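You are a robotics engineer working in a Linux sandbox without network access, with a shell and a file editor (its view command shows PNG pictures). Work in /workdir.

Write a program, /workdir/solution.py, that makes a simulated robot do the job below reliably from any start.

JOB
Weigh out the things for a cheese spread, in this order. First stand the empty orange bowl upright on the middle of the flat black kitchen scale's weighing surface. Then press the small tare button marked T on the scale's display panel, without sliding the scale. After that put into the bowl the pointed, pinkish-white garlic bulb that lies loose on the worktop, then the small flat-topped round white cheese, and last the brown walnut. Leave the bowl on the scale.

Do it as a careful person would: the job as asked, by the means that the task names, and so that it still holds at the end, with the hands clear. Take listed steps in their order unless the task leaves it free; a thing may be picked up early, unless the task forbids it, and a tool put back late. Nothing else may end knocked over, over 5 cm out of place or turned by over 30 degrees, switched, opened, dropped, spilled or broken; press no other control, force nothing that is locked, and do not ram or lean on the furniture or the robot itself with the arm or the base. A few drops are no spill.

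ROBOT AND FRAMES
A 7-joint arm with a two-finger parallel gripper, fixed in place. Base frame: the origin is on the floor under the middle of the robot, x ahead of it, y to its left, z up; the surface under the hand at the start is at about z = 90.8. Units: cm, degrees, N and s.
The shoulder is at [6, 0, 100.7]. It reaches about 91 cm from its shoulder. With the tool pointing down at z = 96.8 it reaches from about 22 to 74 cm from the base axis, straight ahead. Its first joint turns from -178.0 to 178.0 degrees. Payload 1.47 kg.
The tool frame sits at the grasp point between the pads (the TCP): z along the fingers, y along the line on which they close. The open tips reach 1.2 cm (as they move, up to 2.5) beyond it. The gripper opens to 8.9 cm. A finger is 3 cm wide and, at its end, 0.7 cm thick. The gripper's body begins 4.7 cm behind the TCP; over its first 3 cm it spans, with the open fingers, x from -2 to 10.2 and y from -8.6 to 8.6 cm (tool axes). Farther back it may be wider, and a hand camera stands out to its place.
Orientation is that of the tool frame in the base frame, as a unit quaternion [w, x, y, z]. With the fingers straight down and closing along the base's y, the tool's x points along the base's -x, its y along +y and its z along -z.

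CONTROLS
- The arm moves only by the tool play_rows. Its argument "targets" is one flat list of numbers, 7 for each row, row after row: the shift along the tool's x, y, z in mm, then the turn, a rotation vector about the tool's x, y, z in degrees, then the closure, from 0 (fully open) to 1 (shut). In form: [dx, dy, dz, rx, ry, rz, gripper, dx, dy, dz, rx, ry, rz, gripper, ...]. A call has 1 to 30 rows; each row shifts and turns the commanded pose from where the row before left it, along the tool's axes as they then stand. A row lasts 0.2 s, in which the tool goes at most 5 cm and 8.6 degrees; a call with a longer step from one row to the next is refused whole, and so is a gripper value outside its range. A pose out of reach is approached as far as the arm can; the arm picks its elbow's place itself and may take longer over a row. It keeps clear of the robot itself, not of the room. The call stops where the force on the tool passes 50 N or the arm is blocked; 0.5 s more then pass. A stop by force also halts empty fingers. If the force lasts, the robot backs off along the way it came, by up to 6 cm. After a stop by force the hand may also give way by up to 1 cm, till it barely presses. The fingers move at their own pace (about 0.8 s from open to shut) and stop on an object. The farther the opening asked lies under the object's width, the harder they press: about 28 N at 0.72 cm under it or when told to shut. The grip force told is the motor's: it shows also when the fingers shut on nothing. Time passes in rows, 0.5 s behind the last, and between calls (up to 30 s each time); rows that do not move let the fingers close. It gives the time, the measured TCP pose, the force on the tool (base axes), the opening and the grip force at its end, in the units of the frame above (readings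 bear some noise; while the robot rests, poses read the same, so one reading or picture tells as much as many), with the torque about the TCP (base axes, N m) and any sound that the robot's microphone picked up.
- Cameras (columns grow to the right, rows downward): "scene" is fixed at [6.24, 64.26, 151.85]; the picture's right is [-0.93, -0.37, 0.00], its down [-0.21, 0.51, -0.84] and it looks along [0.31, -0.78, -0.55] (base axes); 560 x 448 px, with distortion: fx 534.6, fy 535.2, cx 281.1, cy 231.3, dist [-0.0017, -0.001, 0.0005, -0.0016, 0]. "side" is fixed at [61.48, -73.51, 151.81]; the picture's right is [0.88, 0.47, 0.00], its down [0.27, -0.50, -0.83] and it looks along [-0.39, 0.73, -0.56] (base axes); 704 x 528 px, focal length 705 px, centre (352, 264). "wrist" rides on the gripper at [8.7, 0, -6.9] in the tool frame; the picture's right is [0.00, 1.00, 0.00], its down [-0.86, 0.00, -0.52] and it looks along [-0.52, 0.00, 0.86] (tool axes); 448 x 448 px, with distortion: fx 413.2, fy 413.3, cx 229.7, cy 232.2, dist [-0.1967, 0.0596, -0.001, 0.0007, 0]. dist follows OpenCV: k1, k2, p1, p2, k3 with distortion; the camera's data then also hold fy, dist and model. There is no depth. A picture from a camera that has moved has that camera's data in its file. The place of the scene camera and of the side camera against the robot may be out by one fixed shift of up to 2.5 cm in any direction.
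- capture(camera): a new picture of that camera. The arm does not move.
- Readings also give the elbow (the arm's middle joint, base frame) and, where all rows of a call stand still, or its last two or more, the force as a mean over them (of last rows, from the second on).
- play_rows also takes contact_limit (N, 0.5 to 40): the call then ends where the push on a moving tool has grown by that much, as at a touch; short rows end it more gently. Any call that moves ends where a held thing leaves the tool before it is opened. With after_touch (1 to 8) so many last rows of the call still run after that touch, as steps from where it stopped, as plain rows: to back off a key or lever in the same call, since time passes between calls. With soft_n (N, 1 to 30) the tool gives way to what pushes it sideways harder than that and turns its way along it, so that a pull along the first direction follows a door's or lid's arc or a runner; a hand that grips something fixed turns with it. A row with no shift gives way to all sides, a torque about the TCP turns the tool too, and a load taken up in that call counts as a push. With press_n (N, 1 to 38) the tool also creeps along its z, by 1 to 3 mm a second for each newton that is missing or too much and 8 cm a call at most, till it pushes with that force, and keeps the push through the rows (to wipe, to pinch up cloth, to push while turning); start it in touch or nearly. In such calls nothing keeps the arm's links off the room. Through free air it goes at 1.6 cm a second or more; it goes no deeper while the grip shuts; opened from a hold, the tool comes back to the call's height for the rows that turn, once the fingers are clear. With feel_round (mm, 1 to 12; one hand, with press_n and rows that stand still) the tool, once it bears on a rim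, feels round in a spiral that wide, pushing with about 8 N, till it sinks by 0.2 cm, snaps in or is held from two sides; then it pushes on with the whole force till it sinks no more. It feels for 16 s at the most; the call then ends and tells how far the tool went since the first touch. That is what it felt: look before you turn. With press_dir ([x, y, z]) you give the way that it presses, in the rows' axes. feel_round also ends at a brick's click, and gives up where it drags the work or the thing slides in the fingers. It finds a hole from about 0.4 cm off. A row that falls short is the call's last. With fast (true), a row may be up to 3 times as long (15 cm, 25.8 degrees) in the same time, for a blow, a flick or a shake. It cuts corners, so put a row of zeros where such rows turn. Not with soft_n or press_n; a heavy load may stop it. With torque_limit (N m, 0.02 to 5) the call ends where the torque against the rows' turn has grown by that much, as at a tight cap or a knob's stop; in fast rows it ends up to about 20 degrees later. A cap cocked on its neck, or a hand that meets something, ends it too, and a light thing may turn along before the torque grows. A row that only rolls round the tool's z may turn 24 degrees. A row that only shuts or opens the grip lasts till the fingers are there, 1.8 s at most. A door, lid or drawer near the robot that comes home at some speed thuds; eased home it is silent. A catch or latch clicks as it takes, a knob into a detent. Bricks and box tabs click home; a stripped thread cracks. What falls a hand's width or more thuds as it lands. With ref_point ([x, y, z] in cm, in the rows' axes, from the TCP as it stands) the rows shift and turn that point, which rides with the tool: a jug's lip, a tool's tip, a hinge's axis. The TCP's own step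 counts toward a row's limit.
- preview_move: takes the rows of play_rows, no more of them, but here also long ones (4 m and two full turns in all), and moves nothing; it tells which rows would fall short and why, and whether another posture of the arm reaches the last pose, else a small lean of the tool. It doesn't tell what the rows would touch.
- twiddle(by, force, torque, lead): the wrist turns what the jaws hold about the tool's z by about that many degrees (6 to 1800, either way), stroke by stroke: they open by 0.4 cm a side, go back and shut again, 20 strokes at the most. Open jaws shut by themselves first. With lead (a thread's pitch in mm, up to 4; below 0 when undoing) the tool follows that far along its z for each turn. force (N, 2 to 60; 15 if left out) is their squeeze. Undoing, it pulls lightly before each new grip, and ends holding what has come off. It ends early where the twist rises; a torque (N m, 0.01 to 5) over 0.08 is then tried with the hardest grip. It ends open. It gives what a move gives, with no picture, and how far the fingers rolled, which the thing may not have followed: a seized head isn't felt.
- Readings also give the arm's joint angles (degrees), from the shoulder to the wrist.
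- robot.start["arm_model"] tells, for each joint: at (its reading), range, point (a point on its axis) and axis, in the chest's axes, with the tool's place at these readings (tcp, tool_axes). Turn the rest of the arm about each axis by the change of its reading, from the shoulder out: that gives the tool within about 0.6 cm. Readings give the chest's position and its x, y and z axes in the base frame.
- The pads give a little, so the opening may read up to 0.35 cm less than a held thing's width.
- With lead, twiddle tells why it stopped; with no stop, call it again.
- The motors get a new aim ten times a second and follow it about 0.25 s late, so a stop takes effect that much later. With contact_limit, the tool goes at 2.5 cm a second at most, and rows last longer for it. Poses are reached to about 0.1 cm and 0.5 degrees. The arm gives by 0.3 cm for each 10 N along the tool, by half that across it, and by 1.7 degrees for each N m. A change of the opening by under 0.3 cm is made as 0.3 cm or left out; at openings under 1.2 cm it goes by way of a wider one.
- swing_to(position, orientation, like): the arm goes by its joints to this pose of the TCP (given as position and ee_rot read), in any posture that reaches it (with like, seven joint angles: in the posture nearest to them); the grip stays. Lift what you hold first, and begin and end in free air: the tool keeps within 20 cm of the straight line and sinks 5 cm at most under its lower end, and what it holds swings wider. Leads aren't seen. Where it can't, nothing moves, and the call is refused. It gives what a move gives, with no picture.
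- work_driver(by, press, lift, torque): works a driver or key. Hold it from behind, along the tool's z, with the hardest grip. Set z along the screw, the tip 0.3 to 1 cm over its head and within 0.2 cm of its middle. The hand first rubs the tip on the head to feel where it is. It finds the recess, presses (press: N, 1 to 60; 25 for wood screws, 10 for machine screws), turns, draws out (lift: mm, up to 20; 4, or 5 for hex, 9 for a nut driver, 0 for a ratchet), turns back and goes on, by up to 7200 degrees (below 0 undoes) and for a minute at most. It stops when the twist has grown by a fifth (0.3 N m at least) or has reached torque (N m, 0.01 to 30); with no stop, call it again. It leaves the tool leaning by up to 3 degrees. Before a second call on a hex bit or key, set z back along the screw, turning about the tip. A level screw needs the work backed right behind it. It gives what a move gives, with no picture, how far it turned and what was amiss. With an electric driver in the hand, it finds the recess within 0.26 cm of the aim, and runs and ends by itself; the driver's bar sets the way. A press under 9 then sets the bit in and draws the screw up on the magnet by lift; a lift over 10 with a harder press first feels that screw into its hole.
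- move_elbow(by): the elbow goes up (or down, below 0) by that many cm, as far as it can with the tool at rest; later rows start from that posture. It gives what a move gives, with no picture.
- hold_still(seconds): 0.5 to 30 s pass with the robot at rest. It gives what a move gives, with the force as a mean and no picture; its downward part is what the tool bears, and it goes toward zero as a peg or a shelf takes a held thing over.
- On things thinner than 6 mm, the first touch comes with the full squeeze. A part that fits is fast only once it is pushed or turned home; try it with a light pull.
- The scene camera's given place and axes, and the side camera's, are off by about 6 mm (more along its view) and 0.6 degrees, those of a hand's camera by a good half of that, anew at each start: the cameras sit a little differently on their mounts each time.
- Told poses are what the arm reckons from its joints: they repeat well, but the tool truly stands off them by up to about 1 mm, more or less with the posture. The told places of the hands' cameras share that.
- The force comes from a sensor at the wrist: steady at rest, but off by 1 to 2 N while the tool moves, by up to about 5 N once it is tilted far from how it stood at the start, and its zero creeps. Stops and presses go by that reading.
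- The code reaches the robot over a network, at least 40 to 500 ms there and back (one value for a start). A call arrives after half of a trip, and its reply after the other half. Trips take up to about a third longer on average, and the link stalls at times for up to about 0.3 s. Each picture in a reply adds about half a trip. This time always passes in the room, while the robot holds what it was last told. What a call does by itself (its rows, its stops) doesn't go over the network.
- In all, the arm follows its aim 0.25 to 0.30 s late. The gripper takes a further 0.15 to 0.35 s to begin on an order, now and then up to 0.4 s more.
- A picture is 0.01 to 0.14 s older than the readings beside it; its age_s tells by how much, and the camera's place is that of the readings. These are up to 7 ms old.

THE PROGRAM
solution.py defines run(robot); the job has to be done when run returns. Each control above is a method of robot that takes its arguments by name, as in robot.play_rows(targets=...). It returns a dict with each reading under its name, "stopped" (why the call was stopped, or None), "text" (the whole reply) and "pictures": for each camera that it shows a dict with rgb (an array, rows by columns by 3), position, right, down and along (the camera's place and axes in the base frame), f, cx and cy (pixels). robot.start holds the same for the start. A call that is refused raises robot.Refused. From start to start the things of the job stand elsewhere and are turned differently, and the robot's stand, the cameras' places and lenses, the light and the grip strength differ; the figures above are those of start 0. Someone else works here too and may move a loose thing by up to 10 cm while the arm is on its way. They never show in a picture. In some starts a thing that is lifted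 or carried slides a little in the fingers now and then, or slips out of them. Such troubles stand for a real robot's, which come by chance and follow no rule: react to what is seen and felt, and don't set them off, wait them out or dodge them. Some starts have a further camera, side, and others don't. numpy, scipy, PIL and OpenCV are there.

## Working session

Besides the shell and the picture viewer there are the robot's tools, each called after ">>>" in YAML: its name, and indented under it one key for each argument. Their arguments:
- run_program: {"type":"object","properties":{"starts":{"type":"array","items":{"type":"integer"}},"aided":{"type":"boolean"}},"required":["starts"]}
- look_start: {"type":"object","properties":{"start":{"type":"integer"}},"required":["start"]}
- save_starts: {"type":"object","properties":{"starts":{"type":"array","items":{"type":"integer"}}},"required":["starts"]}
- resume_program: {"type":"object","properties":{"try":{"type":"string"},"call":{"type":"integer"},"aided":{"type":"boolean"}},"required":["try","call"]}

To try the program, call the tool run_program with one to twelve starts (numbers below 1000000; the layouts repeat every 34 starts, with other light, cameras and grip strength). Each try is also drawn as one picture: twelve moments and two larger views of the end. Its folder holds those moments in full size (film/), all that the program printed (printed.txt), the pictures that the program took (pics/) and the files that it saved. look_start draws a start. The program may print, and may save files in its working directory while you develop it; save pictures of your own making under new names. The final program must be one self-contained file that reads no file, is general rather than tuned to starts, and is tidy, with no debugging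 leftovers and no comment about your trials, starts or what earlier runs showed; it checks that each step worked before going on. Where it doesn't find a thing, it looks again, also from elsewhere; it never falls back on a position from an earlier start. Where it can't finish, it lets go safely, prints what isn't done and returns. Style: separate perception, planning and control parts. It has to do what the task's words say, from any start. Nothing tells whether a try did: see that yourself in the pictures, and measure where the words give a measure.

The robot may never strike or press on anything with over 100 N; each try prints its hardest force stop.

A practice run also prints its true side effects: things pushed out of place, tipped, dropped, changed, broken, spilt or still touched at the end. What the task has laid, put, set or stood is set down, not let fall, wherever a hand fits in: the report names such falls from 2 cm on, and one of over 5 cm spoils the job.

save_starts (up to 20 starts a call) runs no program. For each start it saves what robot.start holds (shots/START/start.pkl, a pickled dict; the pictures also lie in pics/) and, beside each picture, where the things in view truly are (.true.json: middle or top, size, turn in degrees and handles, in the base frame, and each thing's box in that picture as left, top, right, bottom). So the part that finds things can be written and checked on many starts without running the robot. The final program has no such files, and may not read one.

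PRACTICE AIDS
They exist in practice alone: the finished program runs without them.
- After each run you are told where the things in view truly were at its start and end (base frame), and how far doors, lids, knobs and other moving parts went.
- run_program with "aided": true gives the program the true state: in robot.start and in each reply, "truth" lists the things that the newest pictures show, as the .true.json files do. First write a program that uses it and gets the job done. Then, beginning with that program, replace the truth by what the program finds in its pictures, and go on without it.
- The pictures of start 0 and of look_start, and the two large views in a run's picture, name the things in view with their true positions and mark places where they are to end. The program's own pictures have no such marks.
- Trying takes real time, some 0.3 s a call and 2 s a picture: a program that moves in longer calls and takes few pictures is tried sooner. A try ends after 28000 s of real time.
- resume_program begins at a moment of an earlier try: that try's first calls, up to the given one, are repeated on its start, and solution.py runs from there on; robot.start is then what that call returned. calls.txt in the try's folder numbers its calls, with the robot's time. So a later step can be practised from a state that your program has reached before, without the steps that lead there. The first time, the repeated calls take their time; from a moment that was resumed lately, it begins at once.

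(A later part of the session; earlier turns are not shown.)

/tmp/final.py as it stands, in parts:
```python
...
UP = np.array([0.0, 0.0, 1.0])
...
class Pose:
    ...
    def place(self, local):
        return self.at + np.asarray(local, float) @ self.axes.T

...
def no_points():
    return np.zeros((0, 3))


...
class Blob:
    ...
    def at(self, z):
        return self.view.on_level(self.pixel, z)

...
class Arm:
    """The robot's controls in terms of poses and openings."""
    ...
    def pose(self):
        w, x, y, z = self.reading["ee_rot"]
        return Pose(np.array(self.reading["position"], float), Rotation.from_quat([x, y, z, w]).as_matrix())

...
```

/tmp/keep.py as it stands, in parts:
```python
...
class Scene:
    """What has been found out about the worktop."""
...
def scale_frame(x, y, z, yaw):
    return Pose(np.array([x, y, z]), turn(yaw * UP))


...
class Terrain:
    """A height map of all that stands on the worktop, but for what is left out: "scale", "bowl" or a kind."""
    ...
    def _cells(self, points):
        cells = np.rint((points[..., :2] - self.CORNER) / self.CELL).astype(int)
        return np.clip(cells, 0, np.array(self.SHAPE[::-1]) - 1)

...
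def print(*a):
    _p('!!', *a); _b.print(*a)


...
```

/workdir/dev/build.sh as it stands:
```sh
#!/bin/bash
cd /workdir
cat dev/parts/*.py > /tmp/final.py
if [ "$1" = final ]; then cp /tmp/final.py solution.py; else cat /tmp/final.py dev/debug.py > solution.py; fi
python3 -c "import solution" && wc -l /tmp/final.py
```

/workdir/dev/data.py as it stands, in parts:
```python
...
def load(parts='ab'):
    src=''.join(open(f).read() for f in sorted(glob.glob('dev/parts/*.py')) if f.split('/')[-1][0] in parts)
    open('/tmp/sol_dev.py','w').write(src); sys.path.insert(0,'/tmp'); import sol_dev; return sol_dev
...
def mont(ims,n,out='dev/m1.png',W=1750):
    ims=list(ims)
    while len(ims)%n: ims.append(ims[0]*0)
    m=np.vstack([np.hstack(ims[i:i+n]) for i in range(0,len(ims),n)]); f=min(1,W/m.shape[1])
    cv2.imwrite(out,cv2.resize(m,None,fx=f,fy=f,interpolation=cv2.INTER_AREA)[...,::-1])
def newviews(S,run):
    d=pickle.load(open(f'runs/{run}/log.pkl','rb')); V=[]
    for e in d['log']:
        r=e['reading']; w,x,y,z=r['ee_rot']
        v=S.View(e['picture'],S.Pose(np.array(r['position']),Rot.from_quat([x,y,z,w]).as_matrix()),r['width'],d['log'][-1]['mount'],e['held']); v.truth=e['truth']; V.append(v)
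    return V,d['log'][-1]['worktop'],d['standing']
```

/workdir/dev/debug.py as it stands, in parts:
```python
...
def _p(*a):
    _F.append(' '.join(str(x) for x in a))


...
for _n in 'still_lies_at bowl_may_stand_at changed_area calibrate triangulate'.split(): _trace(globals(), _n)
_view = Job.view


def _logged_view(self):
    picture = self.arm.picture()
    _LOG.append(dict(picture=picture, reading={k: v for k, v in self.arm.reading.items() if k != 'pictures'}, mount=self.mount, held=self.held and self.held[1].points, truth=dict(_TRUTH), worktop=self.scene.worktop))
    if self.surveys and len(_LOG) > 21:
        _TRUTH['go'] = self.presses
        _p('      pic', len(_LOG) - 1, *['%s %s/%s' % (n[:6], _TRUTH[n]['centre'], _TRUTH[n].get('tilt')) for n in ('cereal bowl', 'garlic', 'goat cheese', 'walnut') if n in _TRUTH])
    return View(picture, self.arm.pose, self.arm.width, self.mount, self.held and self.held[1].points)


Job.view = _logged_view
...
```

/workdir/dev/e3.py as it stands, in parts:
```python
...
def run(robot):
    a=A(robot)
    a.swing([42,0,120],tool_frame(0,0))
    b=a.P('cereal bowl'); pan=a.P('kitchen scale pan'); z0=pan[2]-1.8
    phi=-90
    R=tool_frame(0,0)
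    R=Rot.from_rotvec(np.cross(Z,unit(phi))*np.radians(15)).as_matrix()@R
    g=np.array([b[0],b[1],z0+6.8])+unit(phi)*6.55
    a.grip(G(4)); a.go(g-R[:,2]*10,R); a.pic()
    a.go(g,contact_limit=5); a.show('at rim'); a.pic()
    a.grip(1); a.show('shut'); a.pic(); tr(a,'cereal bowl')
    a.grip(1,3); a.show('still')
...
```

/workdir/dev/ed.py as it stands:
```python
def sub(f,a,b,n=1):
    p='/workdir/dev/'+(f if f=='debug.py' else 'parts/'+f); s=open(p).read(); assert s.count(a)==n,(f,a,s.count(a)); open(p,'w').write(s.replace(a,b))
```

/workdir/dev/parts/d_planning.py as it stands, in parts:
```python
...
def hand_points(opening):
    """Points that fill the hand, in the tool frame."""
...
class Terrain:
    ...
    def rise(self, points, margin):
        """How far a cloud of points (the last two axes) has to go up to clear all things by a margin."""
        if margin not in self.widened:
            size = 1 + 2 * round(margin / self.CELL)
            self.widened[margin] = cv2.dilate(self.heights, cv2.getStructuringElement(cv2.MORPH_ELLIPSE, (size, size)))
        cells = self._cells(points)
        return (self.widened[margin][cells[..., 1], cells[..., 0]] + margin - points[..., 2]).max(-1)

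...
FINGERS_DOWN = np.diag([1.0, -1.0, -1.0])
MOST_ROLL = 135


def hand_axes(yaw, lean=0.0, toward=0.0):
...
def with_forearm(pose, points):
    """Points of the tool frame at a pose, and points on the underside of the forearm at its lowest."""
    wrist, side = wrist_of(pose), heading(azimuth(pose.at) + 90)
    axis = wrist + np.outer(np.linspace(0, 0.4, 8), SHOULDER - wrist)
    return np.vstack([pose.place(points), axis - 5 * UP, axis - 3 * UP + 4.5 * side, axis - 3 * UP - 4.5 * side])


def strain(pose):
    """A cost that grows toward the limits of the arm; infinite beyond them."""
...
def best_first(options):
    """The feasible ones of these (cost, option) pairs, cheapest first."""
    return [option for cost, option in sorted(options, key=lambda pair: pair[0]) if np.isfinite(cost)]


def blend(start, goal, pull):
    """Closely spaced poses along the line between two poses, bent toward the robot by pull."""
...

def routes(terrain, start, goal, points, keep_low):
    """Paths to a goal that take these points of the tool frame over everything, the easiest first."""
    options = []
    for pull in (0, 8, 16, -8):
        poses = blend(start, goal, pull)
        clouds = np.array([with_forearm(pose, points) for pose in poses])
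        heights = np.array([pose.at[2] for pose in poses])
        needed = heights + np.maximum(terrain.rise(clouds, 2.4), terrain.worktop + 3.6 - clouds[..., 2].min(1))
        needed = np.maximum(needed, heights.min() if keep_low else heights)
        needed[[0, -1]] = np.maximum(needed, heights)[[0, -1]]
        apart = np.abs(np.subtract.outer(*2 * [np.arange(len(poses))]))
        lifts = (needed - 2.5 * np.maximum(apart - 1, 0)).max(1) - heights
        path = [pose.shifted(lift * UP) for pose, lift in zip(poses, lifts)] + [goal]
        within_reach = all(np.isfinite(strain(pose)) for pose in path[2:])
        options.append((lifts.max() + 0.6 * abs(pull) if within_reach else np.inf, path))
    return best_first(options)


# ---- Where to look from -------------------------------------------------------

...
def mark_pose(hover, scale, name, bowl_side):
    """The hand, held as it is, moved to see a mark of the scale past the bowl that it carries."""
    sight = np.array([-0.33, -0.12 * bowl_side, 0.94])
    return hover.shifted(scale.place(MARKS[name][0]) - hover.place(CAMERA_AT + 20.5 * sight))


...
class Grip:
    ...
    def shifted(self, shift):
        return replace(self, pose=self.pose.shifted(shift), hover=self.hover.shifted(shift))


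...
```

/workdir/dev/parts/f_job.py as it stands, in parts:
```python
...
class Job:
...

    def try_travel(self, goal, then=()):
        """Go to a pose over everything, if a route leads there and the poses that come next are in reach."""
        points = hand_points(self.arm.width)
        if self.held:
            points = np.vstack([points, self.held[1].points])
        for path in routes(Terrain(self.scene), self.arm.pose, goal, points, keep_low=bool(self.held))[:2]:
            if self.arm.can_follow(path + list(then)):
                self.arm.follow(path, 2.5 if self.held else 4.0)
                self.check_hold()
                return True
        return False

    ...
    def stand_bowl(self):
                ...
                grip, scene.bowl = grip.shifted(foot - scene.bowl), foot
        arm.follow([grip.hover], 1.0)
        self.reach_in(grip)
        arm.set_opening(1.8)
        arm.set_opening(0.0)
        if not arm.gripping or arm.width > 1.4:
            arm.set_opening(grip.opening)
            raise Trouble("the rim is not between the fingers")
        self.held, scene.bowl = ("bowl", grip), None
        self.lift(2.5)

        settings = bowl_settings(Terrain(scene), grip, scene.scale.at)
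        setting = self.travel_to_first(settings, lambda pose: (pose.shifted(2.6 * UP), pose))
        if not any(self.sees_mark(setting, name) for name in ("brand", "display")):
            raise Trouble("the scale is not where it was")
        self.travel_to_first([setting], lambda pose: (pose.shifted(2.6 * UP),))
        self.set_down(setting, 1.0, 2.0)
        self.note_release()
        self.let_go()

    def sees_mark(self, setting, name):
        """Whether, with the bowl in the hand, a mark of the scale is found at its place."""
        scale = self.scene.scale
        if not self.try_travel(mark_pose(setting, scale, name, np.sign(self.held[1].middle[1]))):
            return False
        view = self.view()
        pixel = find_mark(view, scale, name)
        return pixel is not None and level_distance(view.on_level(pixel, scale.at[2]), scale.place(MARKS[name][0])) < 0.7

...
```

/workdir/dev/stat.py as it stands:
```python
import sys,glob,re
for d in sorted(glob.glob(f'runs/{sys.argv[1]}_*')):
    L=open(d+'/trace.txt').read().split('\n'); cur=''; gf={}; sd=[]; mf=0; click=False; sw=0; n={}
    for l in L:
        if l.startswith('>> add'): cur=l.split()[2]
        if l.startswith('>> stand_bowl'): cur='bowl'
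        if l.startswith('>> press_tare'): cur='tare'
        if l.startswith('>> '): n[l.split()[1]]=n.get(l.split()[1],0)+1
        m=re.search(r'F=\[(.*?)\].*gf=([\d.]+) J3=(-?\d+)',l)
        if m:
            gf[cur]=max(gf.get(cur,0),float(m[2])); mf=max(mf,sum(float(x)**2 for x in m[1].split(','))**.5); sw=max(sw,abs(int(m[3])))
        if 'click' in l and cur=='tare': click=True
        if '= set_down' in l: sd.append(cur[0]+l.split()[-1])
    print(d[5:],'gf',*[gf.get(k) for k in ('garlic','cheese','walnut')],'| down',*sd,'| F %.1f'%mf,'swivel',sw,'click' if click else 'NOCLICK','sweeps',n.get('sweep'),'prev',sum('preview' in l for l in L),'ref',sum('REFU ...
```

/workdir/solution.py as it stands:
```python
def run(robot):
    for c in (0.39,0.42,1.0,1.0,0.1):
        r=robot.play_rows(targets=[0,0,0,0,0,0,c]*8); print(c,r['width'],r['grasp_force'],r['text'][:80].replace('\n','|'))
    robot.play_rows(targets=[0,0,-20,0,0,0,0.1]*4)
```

```bash
cd /workdir && cp /tmp/keep.py solution.py; grep -B4 -A3 preview runs/014_start{2,10,12}/trace.txt | cut -c1-150 | sed 's/runs.014_start//'; cat > dev/t_route.py <<'E'
import sys,time; sys.path.insert(0,'dev')
from data import *
S=load('abcd'); np.set_printoptions(precision=2,suppress=True,linewidth=200)
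ims=[]
for run in sys.argv[1:]:
    V,z,st=newviews(S,run); th=V[25].truth
    p=th['kitchen scale pan']; sc=S.Scene(z,S.scale_frame(*p['top'],p['yaw']),standing=st)
    T=S.Terrain(sc); h=np.clip((T.heights-z)/34,0,1)
    im=cv2.applyColorMap((h*255).astype(np.uint8),cv2.COLORMAP_JET)[...,::-1].copy()
    for n,t in V[-1].truth.items():
        if n!='go' and 'centre' in t and t['centre'][2]>z: c=T._cells(np.array(t['centre'])); cv2.circle(im,c.tolist(),4,(255,255,255),-1); cv2.putText(im,n[:9],c.tolist(),0,0.6,(255,255,255),1)
    cv2.circle(im,T._cells(S.SHOULDER).tolist(),12,(255,255,0),-1); cv2.putText(im,run,(210,240),0,1,(255,255,0),2)
    ims.append(im[200:,200:])
mont(ims,min(4,len(ims)),W=1600)
E
python3 dev/t_route.py 014_start14 014_start2 014_start10 014_start12
```

```text
2/trace.txt-      [71] play n=2  t=103.2 p=[33.58, 21.32, 95.82] F=[-0.2, 0.6, -0.2] w=1.08(0.00) gf=25.1 J3=-13 
2/trace.txt-      [72] play n=3  t=104.7 p=[33.56, 21.3, 98.32] F=[-0.3, 0.2, -1.9] w=1.08(0.00) gf=24.5 J3=-14 
2/trace.txt-      [74] play n=16  t=109.9 p=[27.72, 57.06, 100.27] F=[0.4, 0.1, -2.0] w=1.08(0.00) gf=25.3 J3=5 
2/trace.txt-   = travel_to_first Pose([27.55 57.11 97.5 ] roll 24 lean [28. -0.  0.])
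2/trace.txt:      [75] preview: would fall short: row 2, 3 (row 2: the arm is stretched; short by 4.6 cm and 0.0 degrees; another postur
2/trace.txt-   = sees_mark False
2/trace.txt-      [77] play n=6  t=112.8 p=[17.56, 49.68, 104.59] F=[0.3, 0.4, -2.1] w=1.08(0.00) gf=25.5 J3=0 
2/trace.txt-      pic 28 cereal [13.3, 54.0, 103.1]/1 garlic [23.2, 38.2, 93.1]/16 goat c [52.2, 11.4, 92.3]/0 walnut [50.9, 25.4, 91.9]
--
10/trace.txt-      [87] play n=2  t=122.0 p=[29.46, 25.79, 95.08] F=[0.3, -0.2, 0.1] w=1.00(0.00) gf=23.8 J3=9 
10/trace.txt-      [88] play n=3  t=123.4 p=[29.41, 25.82, 97.61] F=[0.2, 0.0, -2.6] w=1.00(0.00) gf=23.8 J3=10 
10/trace.txt-      [90] play n=15  t=127.9 p=[19.49, 58.75, 99.39] F=[0.0, 0.2, -2.3] w=1.00(0.00) gf=23.6 J3=-20 
10/trace.txt-   = travel_to_first Pose([19.5  58.75 96.83] roll -13 lean [-28.   0.   0.])
10/trace.txt:      [91] preview: would fall short: row 1, 2, 3 (row 1: the arm is stretched; short by 8.3 cm and 0.0 degrees; another po
10/trace.txt-   = sees_mark False
10/trace.txt-      [93] play n=6  t=131.5 p=[13.98, 50.2, 104.07] F=[0.1, 0.3, -2.3] w=1.00(0.00) gf=24.1 J3=-7 
10/trace.txt-      pic 32 cereal [20.0, 50.2, 102.5]/0 garlic [41.5, 10.6, 92.3]/16 goat c [54.7, 9.2, 91.5]/0 walnut [42.7, 34.5, 91.2]
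--
12/trace.txt-      [87] play n=2  t=116.5 p=[60.93, 1.1, 96.25] F=[-0.4, 0.4, 1.3] w=1.15(0.00) gf=27.9 J3=5 
12/trace.txt-      [88] play n=3  t=117.9 p=[60.9, 1.11, 98.7] F=[-0.3, -0.1, -2.8] w=1.15(0.00) gf=27.8 J3=5 
12/trace.txt-      [90] play n=8  t=120.5 p=[56.85, 16.36, 100.78] F=[-0.3, -0.5, -2.9] w=1.15(0.00) gf=28.0 J3=1 
12/trace.txt-   = travel_to_first Pose([56.78 16.38 98.1 ] roll 3 lean [28. -0.  0.])
12/trace.txt:      [91] preview: would fall short: row 2 (row 2: the arm is stretched; short by 2.0 cm and 0.0 degrees; another posture 
12/trace.txt-   = sees_mark False
12/trace.txt-      [93] play n=7  t=123.1 p=[43.97, 18.3, 105.16] F=[-0.1, -0.2, -3.0] w=1.15(0.00) gf=27.9 J3=0 
12/trace.txt-      pic 32 cereal [42.5, 24.0, 103.7]/2 garlic [40.1, -0.9, 93.7]/16 goat c [45.7, -35.1, 92.9]/0 walnut [53.2, -16.4, 92
```

View /workdir/dev/m1.png

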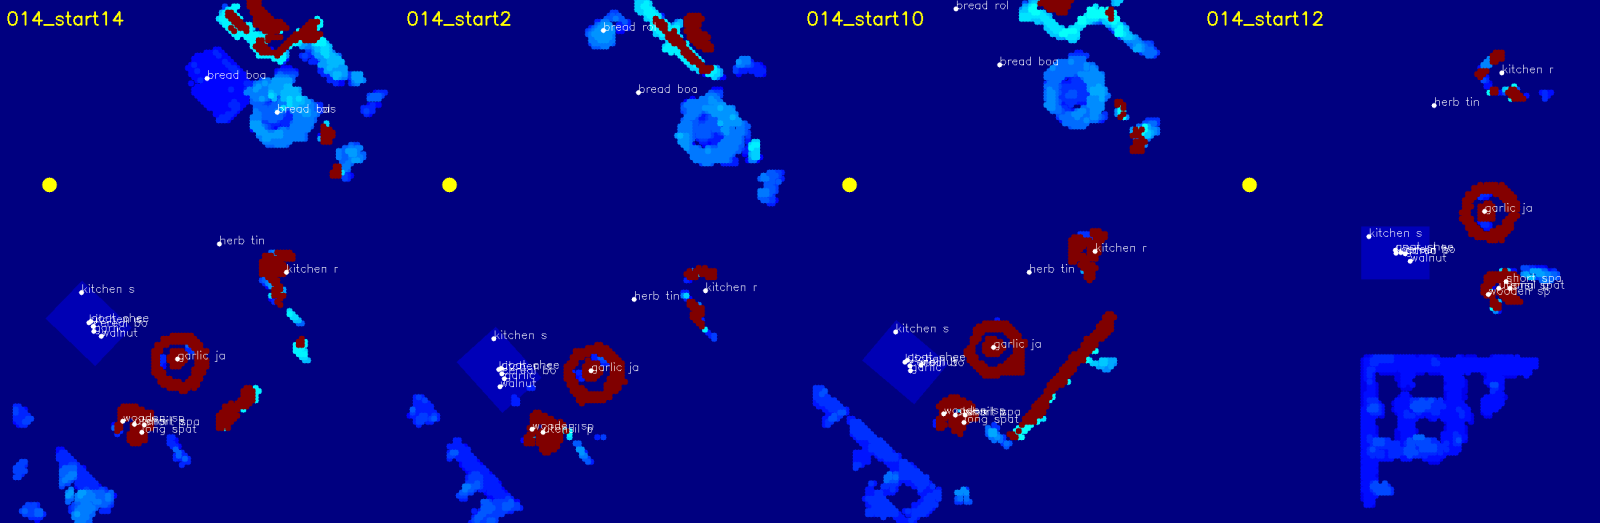

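```bash
cd /workdir && python3 - <<'E'
import sys; sys.path.insert(0,'dev')
from ed import sub
s=open('dev/parts/d_planning.py').read()
a=s.index('def routes('); b=s.index('# ---- Where to look from')
s=s[:a]+'''def routes(terrain, start, goal, points, carrying):
    """Paths to a free goal that take these points of the tool frame over everything, the easiest first.

    What is carried stays low and on the straight line, so that it would not fall far.
    """
    options = []
    for pull in (0, 8, 16, -8):
        poses = blend(start, goal, pull)
        clouds = np.array([with_forearm(pose, points) for pose in poses])
        heights = np.array([pose.at[2] for pose in poses])
        least = np.maximum(heights.min() if carrying else heights, heights + terrain.worktop + 3.6 - clouds[..., 2].min(1))
        least[[0, -1]] = heights[[0, -1]]
        apart = np.abs(np.subtract.outer(*2 * [np.arange(len(poses))]))
        for margin, risk in ((2.4, 0), (1.2, 8), (0.6, 14), (0.0, 22)):
            needed = np.maximum(least, heights + terrain.rise(clouds, margin) - margin + HEADROOM)
            lifts = (needed - 2.5 * np.maximum(apart - 1, 0)).max(1) - heights
            if needed[-1] < heights[-1] + HEADROOM:
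                path = [pose.shifted(lift * UP) for pose, lift in zip(poses, lifts)] + [goal]
                options.append((lifts.max() + risk + (1.2 if carrying else 0.6) * abs(pull), path))
    return (path for path in best_first(options) if all(np.isfinite(strain(pose)) for pose in path[2:]))


'''+s[b:]
s=s.replace('MOST_ROLL = 135\n','MOST_ROLL = 135\nHEADROOM = 2.4              # kept over things on the way\n')
open('dev/parts/d_planning.py','w').write(s)
f='f_job.py'
sub(f,'''        points = hand_points(self.arm.width)
        if self.held:
            points = np.vstack([points, self.held[1].points])
        for path in routes(Terrain(self.scene), self.arm.pose, goal, points, keep_low=bool(self.held))[:2]:
''','''        for path in islice(routes(Terrain(self.scene), self.arm.pose, goal, self.hand_and_load(), bool(self.held)), 3):
''')
sub(f,'''    def try_travel(self''','''    def hand_and_load(self):
        return np.vstack([hand_points(self.arm.width), self.held[1].points if self.held else no_points()])

    def try_travel(self''')
sub(f,'''        if not self.try_travel(mark_pose(setting, scale, name, np.sign(self.held[1].middle[1]))):
''','''        pose = mark_pose(setting, scale, name, np.sign(self.held[1].middle[1]))
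        if Terrain(self.scene).rise(pose.place(self.hand_and_load()), 2.4) > 0 or not self.try_travel(pose):
''')
sub(f,'''        self.held, scene.bowl = ("bowl", grip), None
''','''        self.held, scene.bowl, pinched = ("bowl", grip), None, arm.width
''')
sub(f,'''        if not any(self.sees_mark(setting, name) for name in ("brand", "display")):
''','''        sliding = arm.width < 0.65 * pinched        # the wall thins toward the rim; if so, lose no time
        if not sliding and not any(self.sees_mark(setting, name) for name in ("brand", "display")):
''')
sub('debug.py','''_view = Job.view
''','''_view = Job.view
_follow = Arm.follow


def _logged_follow(self, path, step):
    over = max(p.at[2] for p in path) - max(self.pose.at[2], path[-1].at[2])
    if over > 5: _p('   HIGH route %.0f' % over)
    return _follow(self, path, step)


Arm.follow = _logged_follow
''')
E
sed -i "s/'ref',sum/'high',[l.split()[-1] for l in L if 'HIGH' in l],'marks',[l.split()[-1][0] for l in L if 'sees_mark' in l],'ref',sum/" dev/stat.py; dev/build.sh
```

```text
1458 /tmp/final.py
```

>>> run_program:
  starts: [16,17,18,20,21,22,23,24,25,26,27,28]
  aided: true

```text
start 16: the program ran to its end; ended at 356 s after 207 calls; force stops 0; side effects: none; picture: runs/016_start16/film.png
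truly, at the start (base frame, cm): cereal bowl middle [32.6, 23.2, 95.5], turned -39.0 degrees; kitchen scale pan top [21.4, 44.8, 93.8], turned -45.0 degrees; kitchen scale tare button middle [17.8, 33.6, 93.9], slid to -0.0 (shut 0.0, open 0.2); garlic middle [56.4, -4.4, 94.3], turned 17.0 degrees; goat cheese middle [51.4, 23.4, 93.5], turned 124.0 degrees; walnut middle [46.8, 17.2, 93.1], turned 16.0 degrees
truly, at the end (base frame, cm): cereal bowl middle [21.4, 44.8, 97.3], turned -11.0 degrees; kitchen scale pan top [21.4, 44.8, 93.8], turned -45.0 degrees; kitchen scale tare button middle [17.8, 33.6, 93.9], slid to -0.0 (shut 0.0, open 0.2); garlic middle [21.7, 46.1, 97.6], turned 102.0 degrees; goat cheese middle [21.6, 42.9, 98.5], turned -176.0 degrees; walnut middle [24.1, 47.6, 98.5], turned 75.0 degrees; kitchen scale middle [20.1, 43.5, 92.9], turned -45.0 degrees; garlic jar lid middle [46.8, 57.7, 107.6], turned -135.0 degrees; garlic jar middle [46.8, 57.7, 99.0], turned -135.0 degrees; garlic middle [44.2, 60.0, 94.6], turned 71.0 degrees; wooden spoon middle [28.8, 77.8, 108.4], turned -136.0 degrees
truly, parts that move: kitchen scale tare button slides from 0 (shut) to 2 (open) mm: -0 at the start, -0 to 1.2 on the way, -0 at the end
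Done: the bowl stands on the tared scale with the garlic, the cheese and the walnut in it.
END t 355.2 worktop 92.03 scale [21.31 44.78 93.83] bowl [21.34 44.86 93.84] cpu 28

start 17: the program ran to its end; ended at 334 s after 211 calls; force stops 0; side effects: none; picture: runs/016_start17/film.png
truly, at the start (base frame, cm): cereal bowl middle [40.3, 32.9, 93.6], turned -132.0 degrees; kitchen scale pan top [26.0, 50.7, 91.9], turned -48.0 degrees; kitchen scale tare button middle [22.0, 39.7, 92.0], slid to -0.0 (shut 0.0, open 0.2); garlic middle [58.1, -1.9, 92.4], turned 172.0 degrees; goat cheese middle [56.7, 13.8, 91.6], turned 154.0 degrees; walnut middle [72.7, 12.4, 91.3], turned 15.0 degrees; kitchen scale middle [24.7, 49.5, 91.0], turned -48.0 degrees
truly, at the end (base frame, cm): cereal bowl middle [25.9, 50.9, 95.4], turned -117.0 degrees; kitchen scale pan top [26.0, 50.7, 91.9], turned -48.0 degrees; kitchen scale tare button middle [22.0, 39.7, 92.0], slid to -0.0 (shut 0.0, open 0.2); garlic middle [26.5, 52.5, 95.7], turned -71.0 degrees; goat cheese middle [25.5, 48.9, 96.7], turned -162.0 degrees; walnut middle [26.1, 55.1, 97.7], turned 96.0 degrees; kitchen scale middle [24.7, 49.5, 91.0], turned -48.0 degrees; wooden spoon middle [41.0, 76.6, 106.5], turned -139.0 degrees; garlic jar lid middle [58.1, 55.7, 105.7], turned -138.0 degrees; garlic jar middle [58.1, 55.7, 97.1], turned -138.0 degrees
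truly, parts that move: kitchen scale tare button slides from 0 (shut) to 2 (open) mm: -0 at the start, -0 to 1.3 on the way, -0 at the end; cooker timer knob turns from 0 (shut) to 300 (open) degrees: 0 at the start, 0 to 0 on the way, 0 at the end; plate warmer knob turns from 0 (shut) to 160 (open) degrees: 0 at the start, 0 to 0 on the way, 0 at the end; air fryer timer dial turns from 0 (shut) to 270 (open) degrees: 0 at the start, 0 to 0 on the way, 0 at the end
Done: the bowl stands on the tared scale with the garlic, the cheese and the walnut in it.
END t 333.3 worktop 90.09 scale [25.93 50.71 91.89] bowl [25.77 50.94 91.89] cpu 29

start 18: the program ran to its end; ended at 355 s after 238 calls; force stops 0; side effects: none; picture: runs/016_start18/film.png
truly, at the start (base frame, cm): cereal bowl middle [32.3, 32.9, 95.2], turned 48.0 degrees; kitchen scale pan top [20.0, 49.4, 93.5], turned -39.0 degrees; kitchen scale tare button middle [17.7, 37.9, 93.6], slid to -0.0 (shut 0.0, open 0.2); garlic middle [58.5, 12.5, 94.0], turned -102.0 degrees; goat cheese middle [55.0, 3.2, 93.2], turned 83.0 degrees; walnut middle [44.6, 26.0, 92.8], turned 36.0 degrees
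truly, at the end (base frame, cm): cereal bowl middle [20.2, 49.5, 97.0], turned 61.0 degrees; kitchen scale pan top [20.0, 49.4, 93.5], turned -39.0 degrees; kitchen scale tare button middle [17.7, 37.9, 93.6], slid to -0.0 (shut 0.0, open 0.2); garlic middle [20.9, 50.8, 97.3], turned -57.0 degrees; goat cheese middle [19.1, 47.9, 98.2], turned 134.0 degrees; walnut middle [23.6, 51.6, 98.9], turned 40.0 degrees; kitchen scale middle [18.9, 48.1, 92.6], turned -39.0 degrees; garlic jar lid middle [45.0, 64.2, 107.3], turned -129.0 degrees; garlic jar middle [45.0, 64.2, 98.7], turned -129.0 degrees; wooden spoon middle [24.8, 82.2, 108.1], turned -130.0 degrees; garlic middle [42.1, 66.2, 94.3], turned 78.0 degrees
truly, parts that move: kitchen scale tare button slides from 0 (shut) to 2 (open) mm: -0 at the start, -0 to 1.1 on the way, -0 at the end
To stand the bowl on the middle of the scale: the bowl does not seem to be where it was.
To put the cheese into the bowl: the cheese does not seem to be where it was.
Done: the bowl stands on the tared scale with the garlic, the cheese and the walnut in it.
END t 354.2 worktop 91.68 scale [19.94 49.34 93.48] bowl [20.04 49.44 93.48] cpu 31

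start 20: the program ran to its end; ended at 325 s after 225 calls; force stops 0; side effects: none; picture: runs/016_start20/film.png
truly, at the start (base frame, cm): cereal bowl middle [26.6, 28.0, 93.8], turned -27.0 degrees; kitchen scale pan top [11.6, 50.3, 92.1], turned -41.0 degrees; kitchen scale tare button middle [8.9, 38.8, 92.2], slid to -0.0 (shut 0.0, open 0.2); garlic middle [51.2, 13.6, 92.6], turned 46.0 degrees; goat cheese middle [57.1, -1.1, 91.8], turned -161.0 degrees; walnut middle [42.2, 38.4, 91.4], turned -12.0 degrees; herb tin middle [54.8, 26.7, 92.6], turned -131.0 degrees
truly, at the end (base frame, cm): cereal bowl middle [11.7, 50.1, 95.6], turned 3.0 degrees; kitchen scale pan top [11.6, 50.3, 92.1], turned -41.0 degrees; kitchen scale tare button middle [8.9, 38.8, 92.2], slid to -0.0 (shut 0.0, open 0.2); garlic middle [12.0, 51.5, 95.9], turned 118.0 degrees; goat cheese middle [11.2, 48.1, 96.9], turned -52.0 degrees; walnut middle [14.2, 53.2, 97.3], turned 60.0 degrees; kitchen scale middle [10.4, 48.9, 91.2], turned -41.0 degrees; wooden spoon middle [29.9, 78.7, 106.7], turned -132.0 degrees
truly, parts that move: kitchen scale tare button slides from 0 (shut) to 2 (open) mm: -0 at the start, -0 to 0.9 on the way, -0 at the end; cooker timer knob turns from 0 (shut) to 300 (open) degrees: 0 at the start, 0 to 0 on the way, 0 at the end
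To put the cheese into the bowl: the cheese does not seem to be where it was.
Done: the bowl stands on the tared scale with the garlic, the cheese and the walnut in it.
END t 325.2 worktop 90.25 scale [11.47 50.2  92.05] bowl [11.51 50.13 92.05] cpu 30

start 21: the program ran to its end; ended at 422 s after 261 calls; force stops 0; side effects: none; picture: runs/016_start21/film.png
truly, at the start (base frame, cm): cereal bowl middle [46.3, 10.7, 94.6], turned 65.0 degrees; kitchen scale pan top [38.1, 30.1, 92.9], turned -87.0 degrees; kitchen scale tare button middle [28.0, 24.1, 93.0], slid to -0.0 (shut 0.0, open 0.2); garlic middle [35.7, -29.9, 93.4], turned 138.0 degrees; goat cheese middle [42.9, -21.8, 92.6], turned 93.0 degrees; walnut middle [40.9, -8.7, 92.2], turned -148.0 degrees; herb tin middle [51.1, -17.3, 93.4], turned 3.0 degrees
truly, at the end (base frame, cm): cereal bowl middle [38.0, 30.1, 96.4], turned 96.0 degrees; kitchen scale pan top [38.1, 30.1, 92.9], turned -87.0 degrees; kitchen scale tare button middle [28.0, 24.1, 93.0], slid to -0.0 (shut 0.0, open 0.2); garlic middle [39.1, 31.3, 96.7], turned -91.0 degrees; goat cheese middle [37.1, 28.5, 97.6], turned 176.0 degrees; walnut middle [39.5, 34.2, 98.6], turned -121.0 degrees; kitchen scale middle [36.3, 30.1, 92.0], turned -87.0 degrees
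truly, parts that move: kitchen scale tare button slides from 0 (shut) to 2 (open) mm: -0 at the start, -0 to 1.2 on the way, -0 at the end
To put the cheese into the bowl: a move did not reach its end (stopped in row 5: the held thing left the tool; the commanded pose is now the measured one).
To put the cheese into the bowl: the cheese does not seem to be where it was.
Done: the bowl stands on the tared scale with the garlic, the cheese and the walnut in it.
END t 421.1 worktop 91.14 scale [38.06 30.18 92.94] bowl [37.99 30.23 92.94] cpu 33

start 22: the program ran to its end; ended at 352 s after 210 calls; force stops 0; side effects: none; picture: runs/016_start22/film.png
truly, at the start (base frame, cm): cereal bowl middle [37.2, 20.8, 94.6], turned -35.0 degrees; kitchen scale pan top [28.5, 37.8, 92.9], turned -41.0 degrees; kitchen scale tare button middle [25.7, 26.3, 93.0], slid to -0.0 (shut 0.0, open 0.2); garlic middle [62.7, 20.2, 93.4], turned -29.0 degrees; goat cheese middle [59.0, -4.1, 92.6], turned 80.0 degrees; walnut middle [63.2, 8.9, 92.3], turned -20.0 degrees; kitchen scale middle [27.3, 36.4, 92.0], turned -41.0 degrees
truly, at the end (base frame, cm): cereal bowl middle [28.4, 37.7, 96.4], turned -5.0 degrees; kitchen scale pan top [28.5, 37.8, 92.9], turned -41.0 degrees; kitchen scale tare button middle [25.7, 26.3, 93.0], slid to -0.0 (shut 0.0, open 0.2); garlic middle [29.1, 39.1, 96.8], turned 71.0 degrees; goat cheese middle [27.7, 36.1, 97.5], turned 150.0 degrees; walnut middle [32.2, 38.6, 97.7], turned 54.0 degrees; kitchen scale middle [27.3, 36.4, 92.0], turned -41.0 degrees; garlic jar lid middle [48.4, 56.5, 106.7], turned -131.0 degrees; garlic jar middle [48.4, 56.5, 98.1], turned -131.0 degrees; garlic middle [45.6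, 58.6, 93.7], turned 75.0 degrees
truly, parts that move: kitchen scale tare button slides from 0 (shut) to 2 (open) mm: -0 at the start, -0 to 1.2 on the way, -0 at the end
Done: the bowl stands on the tared scale with the garlic, the cheese and the walnut in it.
END t 351.0 worktop 91.23 scale [28.37 37.74 93.03] bowl [28.24 37.67 93.03] cpu 28

start 23: the program ran to its end; ended at 360 s after 207 calls; force stops 0; side effects: none; picture: runs/016_start23/film.png
truly, at the start (base frame, cm): cereal bowl middle [39.7, 39.6, 95.0], turned 20.0 degrees; kitchen scale pan top [28.1, 58.2, 93.3], turned -47.0 degrees; kitchen scale tare button middle [24.3, 47.1, 93.4], slid to -0.0 (shut 0.0, open 0.2); garlic middle [50.1, 15.1, 93.8], turned -178.0 degrees; goat cheese middle [57.6, 8.4, 93.0], turned 128.0 degrees; walnut middle [53.7, 34.1, 92.7], turned -85.0 degrees
truly, at the end (base frame, cm): cereal bowl middle [28.2, 58.2, 96.8], turned 19.0 degrees; kitchen scale pan top [28.1, 58.2, 93.3], turned -47.0 degrees; kitchen scale tare button middle [24.3, 47.1, 93.4], slid to -0.0 (shut 0.0, open 0.2); garlic middle [28.8, 59.8, 97.2], turned -67.0 degrees; goat cheese middle [27.1, 56.7, 98.0], turned 169.0 degrees; walnut middle [29.9, 62.3, 99.2], turned -122.0 degrees; kitchen scale middle [26.8, 57.0, 92.4], turned -47.0 degrees; wooden spoon middle [39.9, 76.2, 108.0], turned -137.0 degrees; garlic jar lid middle [57.5, 55.8, 107.1], turned -137.0 degrees; short spatula middle [46.9, 77.1, 105.2], turned -137.0 degrees; long spatula middle [46.3, 79.5, 107.3], turned -137.0 degrees; utensil pot middle [43.6, 77.0, 99.5], turned -137.0 degrees; garlic jar middle [57.5, 55.8, 98.5], turned -137.0 degrees; garlic middle [55.0,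 58.1, 94.1], turned 70.0 degrees
truly, parts that move: kitchen scale tare button slides from 0 (shut) to 2 (open) mm: -0 at the start, -0 to 1 on the way, -0 at the end
Done: the bowl stands on the tared scale with the garlic, the cheese and the walnut in it.
END t 359.1 worktop 91.76 scale [27.99 58.32 93.56] bowl [28.01 58.35 93.56] cpu 28

start 24: the program ran to its end; ended at 294 s after 206 calls; force stops 0; side effects: none; picture: runs/016_start24/film.png
truly, at the start (base frame, cm): cereal bowl middle [46.2, 22.4, 94.4], turned 8.0 degrees; kitchen scale pan top [27.8, 48.9, 92.7], turned -47.0 degrees; kitchen scale tare button middle [23.9, 37.8, 92.8], slid to -0.0 (shut 0.0, open 0.2); garlic middle [71.2, 9.0, 93.2], turned -116.0 degrees; goat cheese middle [58.1, -0.8, 92.4], turned -103.0 degrees; walnut middle [58.1, 28.6, 92.1], turned 50.0 degrees; kitchen scale middle [26.5, 47.7, 91.8], turned -47.0 degrees; garlic jar lid middle [57.3, 57.1, 106.5], turned -137.0 degrees
truly, at the end (base frame, cm): cereal bowl middle [28.0, 48.6, 96.2], turned 60.0 degrees; kitchen scale pan top [27.8, 48.9, 92.7], turned -47.0 degrees; kitchen scale tare button middle [23.9, 37.8, 92.8], slid to -0.0 (shut 0.0, open 0.2); garlic middle [28.8, 50.0, 96.5], turned -76.0 degrees; goat cheese middle [26.9, 47.1, 97.4], turned -39.0 degrees; walnut middle [31.9, 47.9, 97.5], turned 179.0 degrees; kitchen scale middle [26.5, 47.7, 91.8], turned -47.0 degrees; garlic jar lid middle [57.3, 57.1, 106.5], turned -137.0 degrees; wooden spoon middle [39.8, 77.7, 107.3], turned -138.0 degrees; garlic jar middle [57.3, 57.1, 97.9], turned -137.0 degrees; garlic middle [54.8, 59.5, 93.5], turned 69.0 degrees
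truly, parts that move: kitchen scale tare button slides from 0 (shut) to 2 (open) mm: -0 at the start, -0 to 1.4 on the way, -0 at the end
Done: the bowl stands on the tared scale with the garlic, the cheese and the walnut in it.
END t 293.7 worktop 90.91 scale [27.77 48.83 92.71] bowl [27.86 48.56 92.71] cpu 29

start 25: the program ran to its end; ended at 337 s after 203 calls; force stops 0; side effects: none; picture: runs/016_start25/film.png
truly, at the start (base frame, cm): cereal bowl middle [23.8, 36.5, 94.5], turned 131.0 degrees; kitchen scale pan top [15.7, 62.7, 92.8], turned -47.0 degrees; kitchen scale tare button middle [11.9, 51.6, 92.9], slid to -0.0 (shut 0.0, open 0.2); garlic middle [37.0, 33.5, 93.3], turned -79.0 degrees; goat cheese middle [44.7, 22.0, 92.5], turned -21.0 degrees; walnut middle [54.1, 26.3, 92.2], turned -20.0 degrees; kitchen scale middle [14.4, 61.5, 91.9], turned -47.0 degrees
truly, at the end (base frame, cm): cereal bowl middle [15.5, 62.7, 96.3], turned 161.0 degrees; kitchen scale pan top [15.7, 62.7, 92.8], turned -47.0 degrees; kitchen scale tare button middle [11.9, 51.6, 92.9], slid to -0.0 (shut 0.0, open 0.2); garlic middle [15.8, 64.5, 96.8], turned -41.0 degrees; goat cheese middle [15.4, 61.1, 97.3], turned 16.0 degrees; walnut middle [19.2, 64.7, 98.0], turned -62.0 degrees; kitchen scale middle [14.4, 61.5, 91.9], turned -47.0 degrees; wooden spoon middle [39.0, 79.5, 107.5], turned -137.0 degrees; short spatula middle [46.0, 80.4, 104.7], turned -137.0 degrees
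truly, parts that move: kitchen scale tare button slides from 0 (shut) to 2 (open) mm: -0 at the start, -0 to 1.1 on the way, -0 at the end; cooker timer knob turns from 0 (shut) to 300 (open) degrees: 0 at the start, 0 to 0 on the way, 0 at the end
Done: the bowl stands on the tared scale with the garlic, the cheese and the walnut in it.
END t 336.5 worktop 90.96 scale [15.64 62.78 92.76] bowl [15.43 62.81 92.76] cpu 28

start 26: the program ran to its end; ended at 397 s after 211 calls; force stops 0; side effects: none; picture: runs/016_start26/film.png
truly, at the start (base frame, cm): cereal bowl middle [31.9, 28.9, 95.2], turned -64.0 degrees; kitchen scale pan top [21.8, 46.3, 93.5], turned -40.0 degrees; kitchen scale tare button middle [19.4, 34.8, 93.6], slid to -0.0 (shut 0.0, open 0.2); garlic middle [63.0, 11.3, 94.0], turned -85.0 degrees; goat cheese middle [53.6, 7.9, 93.2], turned 54.0 degrees; walnut middle [49.6, 25.0, 92.9], turned -78.0 degrees; herb tin middle [65.5, 23.6, 94.0], turned -130.0 degrees
truly, at the end (base frame, cm): cereal bowl middle [21.9, 46.3, 97.0], turned -35.0 degrees; kitchen scale pan top [21.8, 46.3, 93.5], turned -40.0 degrees; kitchen scale tare button middle [19.4, 34.8, 93.6], slid to -0.0 (shut 0.0, open 0.2); garlic middle [22.5, 47.8, 97.3], turned -61.0 degrees; goat cheese middle [21.2, 44.5, 98.3], turned 130.0 degrees; walnut middle [23.3, 50.3, 98.8], turned -111.0 degrees; kitchen scale middle [20.7, 45.0, 92.6], turned -40.0 degrees; garlic jar lid middle [42.0, 65.0, 107.3], turned -130.0 degrees; garlic jar middle [42.0, 65.0, 98.7], turned -130.0 degrees; garlic middle [39.2, 67.0, 94.3], turned 77.0 degrees
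truly, parts that move: kitchen scale tare button slides from 0 (shut) to 2 (open) mm: -0 at the start, -0 to 0.9 on the way, -0 at the end; air fryer timer dial turns from 0 (shut) to 270 (open) degrees: 0 at the start, 0 to 0 on the way, 0 at the end
Done: the bowl stands on the tared scale with the garlic, the cheese and the walnut in it.
END t 395.7 worktop 91.70 scale [21.85 46.25 93.5 ] bowl [21.9  46.25 93.5 ] cpu 30

start 27: the program ran to its end; ended at 284 s after 206 calls; force stops 0; side effects: none; picture: runs/016_start27/film.png
truly, at the start (base frame, cm): cereal bowl middle [17.3, 37.0, 95.0], turned -29.0 degrees; kitchen scale pan top [5.6, 54.5, 93.3], turned -42.0 degrees; kitchen scale tare button middle [2.8, 43.1, 93.4], slid to -0.0 (shut 0.0, open 0.2); garlic middle [37.5, 17.3, 93.8], turned -38.0 degrees; goat cheese middle [55.7, 8.5, 93.0], turned 180.0 degrees; walnut middle [23.6, 45.8, 92.7], turned 102.0 degrees; herb tin middle [48.4, 30.2, 93.8], turned -132.0 degrees; garlic jar lid middle [47.8, 53.0, 107.1], turned -132.0 degrees; garlic jar middle [47.8, 53.0, 98.5], turned -132.0 degrees
truly, at the end (base frame, cm): cereal bowl middle [5.6, 54.4, 96.8], turned -14.0 degrees; kitchen scale pan top [5.6, 54.5, 93.3], turned -42.0 degrees; kitchen scale tare button middle [2.8, 43.1, 93.4], slid to -0.0 (shut 0.0, open 0.2); garlic middle [5.7, 56.3, 97.3], turned -38.0 degrees; goat cheese middle [5.7, 52.9, 97.8], turned -129.0 degrees; walnut middle [6.2, 58.8, 99.3], turned 104.0 degrees; kitchen scale middle [4.4, 53.2, 92.4], turned -42.0 degrees; wooden spoon middle [28.7, 72.0, 107.9], turned -133.0 degrees; short spatula middle [35.6, 73.5, 105.1], turned -132.0 degrees
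truly, parts that move: kitchen scale tare button slides from 0 (shut) to 2 (open) mm: -0 at the start, -0 to 0.9 on the way, -0 at the end
Done: the bowl stands on the tared scale with the garlic, the cheese and the walnut in it.
END t 283.9 worktop 91.48 scale [ 5.58 54.43 93.28] bowl [ 5.45 54.39 93.28] cpu 28

start 28: the program ran to its end; ended at 345 s after 205 calls; force stops 0; side effects: none; picture: runs/016_start28/film.png
truly, at the start (base frame, cm): cereal bowl middle [54.5, 13.0, 94.9], turned -175.0 degrees; kitchen scale pan top [53.9, 35.3, 93.2], turned -93.0 degrees; kitchen scale tare button middle [43.2, 30.4, 93.3], slid to -0.0 (shut 0.0, open 0.2); garlic middle [49.2, -3.7, 93.7], turned -83.0 degrees; goat cheese middle [36.2, -22.8, 92.9], turned -169.0 degrees; walnut middle [57.7, -22.8, 92.6], turned -91.0 degrees
truly, at the end (base frame, cm): cereal bowl middle [54.1, 35.3, 96.7], turned -145.0 degrees; kitchen scale pan top [53.9, 35.3, 93.2], turned -93.0 degrees; kitchen scale tare button middle [43.2, 30.4, 93.3], slid to -0.0 (shut 0.0, open 0.2); garlic middle [55.5, 36.2, 97.1], turned -103.0 degrees; goat cheese middle [52.4, 34.5, 97.9], turned -103.0 degrees; walnut middle [58.2, 34.6, 99.4], turned -4.0 degrees; kitchen scale middle [52.1, 35.4, 92.3], turned -93.0 degrees; wooden spoon middle [81.7, 23.0, 107.8], turned 176.0 degrees; cooker timer knob middle [36.9, 54.2, 85.0], turned to 0.0 degrees (shut 0.0, open 300.0)
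truly, parts that move: kitchen scale tare button slides from 0 (shut) to 2 (open) mm: -0 at the start, -0 to 0.8 on the way, -0 at the end; cooker timer knob turns from 0 (shut) to 300 (open) degrees: 0 at the start, 0 to 0 on the way, 0 at the end; plate warmer knob turns from 0 (shut) to 160 (open) degrees: 0 at the start, 0 to 0 on the way, 0 at the end; tall oven knob turns from 0 (shut) to 220 (open) degrees: 0 at the start, 0 to 0 on the way, 0 at the end; front right ring knob turns from 0 (shut) to 170 (open) degrees: 0 at the start, 0 to 0 on the way, 0 at the end; back right ring knob turns from 0 (shut) to 170 (open) degrees: 0 at the start, 0 to 0 on the way, 0 at the end
Done: the bowl stands on the tared scale with the garlic, the cheese and the walnut in it.
END t 344.2 worktop 91.49 scale [53.93 35.4  93.29] bowl [54.1  35.44 93.29] cpu 29
```

```bash
cd /workdir && python3 dev/stat.py 016 | sed "s/016_start//;s/'//g"; sed -n '/>> add cheese/,/>> add walnut/p' runs/016_start21/trace.txt | grep -v "gf=0.[0-3] J3=[-0-9]* $" | grep -v ">>\|move n" | cut -c1-150 | head -24; grep -h -B3 "cheese does not seem" runs/016_*/trace.txt | grep pic | cut -c1-150
```

```text
16 gf 9.3 6.8 9.7 | down b0.01 g-0.52 c-1.49 w-0.16 | F 3.9 swivel 27 click sweeps 1 prev 0 high [] marks [F, T] ref 0
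17 gf 10.5 4.6 10.5 | down b0.01 g-0.52 c-1.20 w-0.80 | F 2.2 swivel 23 click sweeps 1 prev 0 high [] marks [T] ref 0
18 gf 10.2 6.3 11.8 | down b0.34 g-0.67 c-1.22 w0.02 | F 2.8 swivel 24 click sweeps 1 prev 0 high [] marks [F, T] ref 0
20 gf 11.3 7.6 14.9 | down b-0.01 g-0.69 c-0.23 w-0.51 | F 3.4 swivel 25 click sweeps 1 prev 0 high [] marks [T] ref 0
21 gf 11.9 5.5 9.6 | down b-0.03 g-0.45 c-1.17 w-0.37 | F 2.7 swivel 44 click sweeps 1 prev 0 high [] marks [T] ref 0
22 gf 10.7 4.7 10.0 | down b-0.02 g-0.41 c-1.36 w0.06 | F 3.0 swivel 19 click sweeps 1 prev 0 high [] marks [F, T] ref 0
23 gf 9.4 4.9 11.1 | down b0.15 g-0.27 c-1.46 w-0.64 | F 3.0 swivel 11 click sweeps 1 prev 0 high [] marks [F, T] ref 0
24 gf 10.8 5.2 10.2 | down b0.48 g-0.38 c-0.72 w-0.88 | F 2.9 swivel 22 click sweeps 1 prev 0 high [] marks [F, T] ref 0
25 gf 13.9 10.6 13.0 | down b0.12 g-0.26 c-0.16 w-0.91 | F 2.6 swivel 19 click sweeps 1 prev 0 high [] marks [T] ref 0
26 gf 9.2 5.6 11.4 | down b0.05 g-0.17 c-1.22 w-1.19 | F 2.9 swivel 24 click sweeps 1 prev 0 high [] marks [F, T] ref 0
27 gf 7.9 3.3 9.8 | down b0.08 g-0.43 c-1.25 w-1.06 | F 3.2 swivel 16 click sweeps 1 prev 0 high [] marks [T] ref 0
28 gf 20.8 5.8 13.2 | down b0.22 g-0.69 c0.15 w-0.89 | F 3.3 swivel 14 click sweeps 1 prev 0 high [] marks [T] ref 0
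      pic 37 cereal [38.0, 30.1, 96.4]/0 garlic [39.0, 31.3, 96.7]/14 goat c [42.9, -21.8, 92.6]/0 walnut [40.9, -8.7, 92.2]/46
      pic 38 cereal [38.0, 30.1, 96.4]/0 garlic [39.0, 31.3, 96.7]/14 goat c [42.9, -21.8, 92.6]/0 walnut [40.9, -8.7, 92.2]/46
   = triangulate ([ 42.86 -21.73  92.49], 0.01)
   = locate Blob
   = travel_to_first Grip(Pose([ 42.86 -21.73  93.89] roll -61 lean [0. 0. 0.]) w 6.10)
      pic 39 cereal [38.0, 30.1, 96.4]/0 garlic [39.0, 31.3, 96.7]/14 goat c [42.9, -21.8, 92.6]/0 walnut [40.9, -8.7, 92.2]/46
   = still_lies_at True
      pic 40 cereal [38.0, 30.1, 96.4]/0 garlic [39.0, 31.3, 96.7]/14 goat c [42.9, -21.8, 92.6]/0 walnut [40.9, -8.7, 92.2]/46
   = still_lies_at True
      [153] play n=2  t=240.2 p=[42.8, -21.79, 93.9] F=[0.4, 0.0, 0.3] w=5.84(5.72) gf=3.7 J3=-3 
      [155] play n=2  t=243.7 p=[42.81, -21.8, 93.9] F=[0.3, -0.1, 0.4] w=5.84(5.64) gf=5.4 J3=-3 
      [156] play n=3  t=245.1 p=[42.83, -21.79, 96.41] F=[0.1, -0.2, -0.4] w=5.84(5.64) gf=5.3 J3=-3 
      [158] play n=24  t=249.9 p=[41.86, -14.52, 100.6] F=[0.4, 0.1, 0.4] w=5.57(5.64) gf=0.1 J3=-6 ['stopped in row 5: the held thing left the tool; 
!! To put the cheese into the bowl: a move did not reach its end (stopped in row 5: the held thing left the tool; the commanded pose is now the measur
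      pic 41 cereal [38.0, 30.1, 96.4]/0 garlic [39.0, 31.3, 96.7]/14 goat c [44.6, -23.6, 92.6]/0 walnut [40.9, -8.7, 92.2]/46
   = see_bowl [37.96 30.21 92.94]
   = look_at_scale (View, [37.96 30.21 92.94])
   = changed_area 0.00
   = is_in_bowl False
      pic 42 cereal [38.0, 30.1, 96.4]/0 garlic [39.0, 31.3, 96.7]/14 goat c [44.6, -23.6, 92.6]/0 walnut [40.9, -8.7, 92.2]/46
      pic 43 cereal [38.0, 30.1, 96.4]/0 garlic [39.0, 31.3, 96.7]/14 goat c [44.6, -23.6, 92.6]/0 walnut [40.9, -8.7, 92.2]/46
   = triangulate ([ 44.61 -23.64  92.65], 0.00)
   = locate Blob
   = travel_to_first Grip(Pose([ 44.61 -23.64  93.88] roll -76 lean [0. 0. 0.]) w 6.16)
      pic 44 cereal [20.2, 49.5, 97.0]/0 garlic [20.6, 50.5, 97.3]/16 goat c [55.0, 3.2, 93.2]/0 walnut [44.6, 26.0, 92.8]/46
      pic 40 cereal [11.7, 50.1, 95.6]/0 garlic [11.9, 51.0, 95.9]/16 goat c [57.1, -1.1, 91.8]/0 walnut [42.2, 38.4, 91.4]/46
      pic 45 cereal [38.0, 30.1, 96.4]/0 garlic [39.0, 31.3, 96.7]/14 goat c [37.9, -22.8, 92.6]/0 walnut [40.9, -8.7, 92.2]/46
```

```bash
cd /workdir && cp solution.py /tmp/keep.py; sed -n '155,159p' runs/016_start21/calls.txt | cut -c1-400; cat > solution.py <<'E'
def run(robot):
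    c=1-5.64/8.9
    def go(rows):
        r=robot.play_rows(targets=sum([list(x)+[0,0,0,c] for x in rows],[]))
        t=[t for t in robot.capture(camera='wrist').get('truth') or [] if t['name']=='goat cheese']
        print(r['t'],r['position'],r['width'],r['grasp_force'],r['stopped'],t and (t[0]['centre'],t[0]['tilt'],t[0]['yaw']))
        return r['stopped']
    go([(0,0,0)]*10)
    for i in range(6):
        if go([(0,0,-25),(0,0,-15),(25,0,0),(25,0,0),(-25,0,0),(-25,0,0),(0,0,25),(0,0,15)]): break
E
```

```text
155 243.7 s play_rows
156 245.1 s play_rows
157 248.2 s preview_move
158 249.9 s play_rows
159 251.6 s play_rows
```

>>> resume_program:
  try: "016_start21"
  call: 156
  aided: true

```text
start 21: the program ran to its end; ended at 251 s after 4 calls; force stops 0; side effects: goat cheese was let fall 4 cm into its place; picture: runs/017_start21/film.png
truly, at the start (base frame, cm): cereal bowl middle [46.3, 10.7, 94.6], turned 65.0 degrees; kitchen scale pan top [38.1, 30.1, 92.9], turned -87.0 degrees; kitchen scale tare button middle [28.0, 24.1, 93.0], slid to -0.0 (shut 0.0, open 0.2); garlic middle [35.7, -29.9, 93.4], turned 138.0 degrees; goat cheese middle [42.9, -21.8, 92.6], turned 93.0 degrees; walnut middle [40.9, -8.7, 92.2], turned -148.0 degrees; herb tin middle [51.1, -17.3, 93.4], turned 3.0 degrees
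truly, at the end (base frame, cm): 
truly, parts that move: kitchen scale tare button slides from 0 (shut) to 2 (open) mm: -0 at the start, -0 to 1.2 on the way, -0 at the end
247.9 [42.82, -21.83, 96.38] 5.84 5.3 None ([42.9, -21.8, 95.0], 0, 93.0)
250.1 [46.0, -19.87, 100.4] 5.52 0.0 stopped in row 5: the held thing left the tool; the commanded pose is now the measured one []
```

```bash
cd /workdir && sed -i 's#c=1-5.64/8.9#c=1-5.32/8.9#' solution.py
```

```text
(no output)
```

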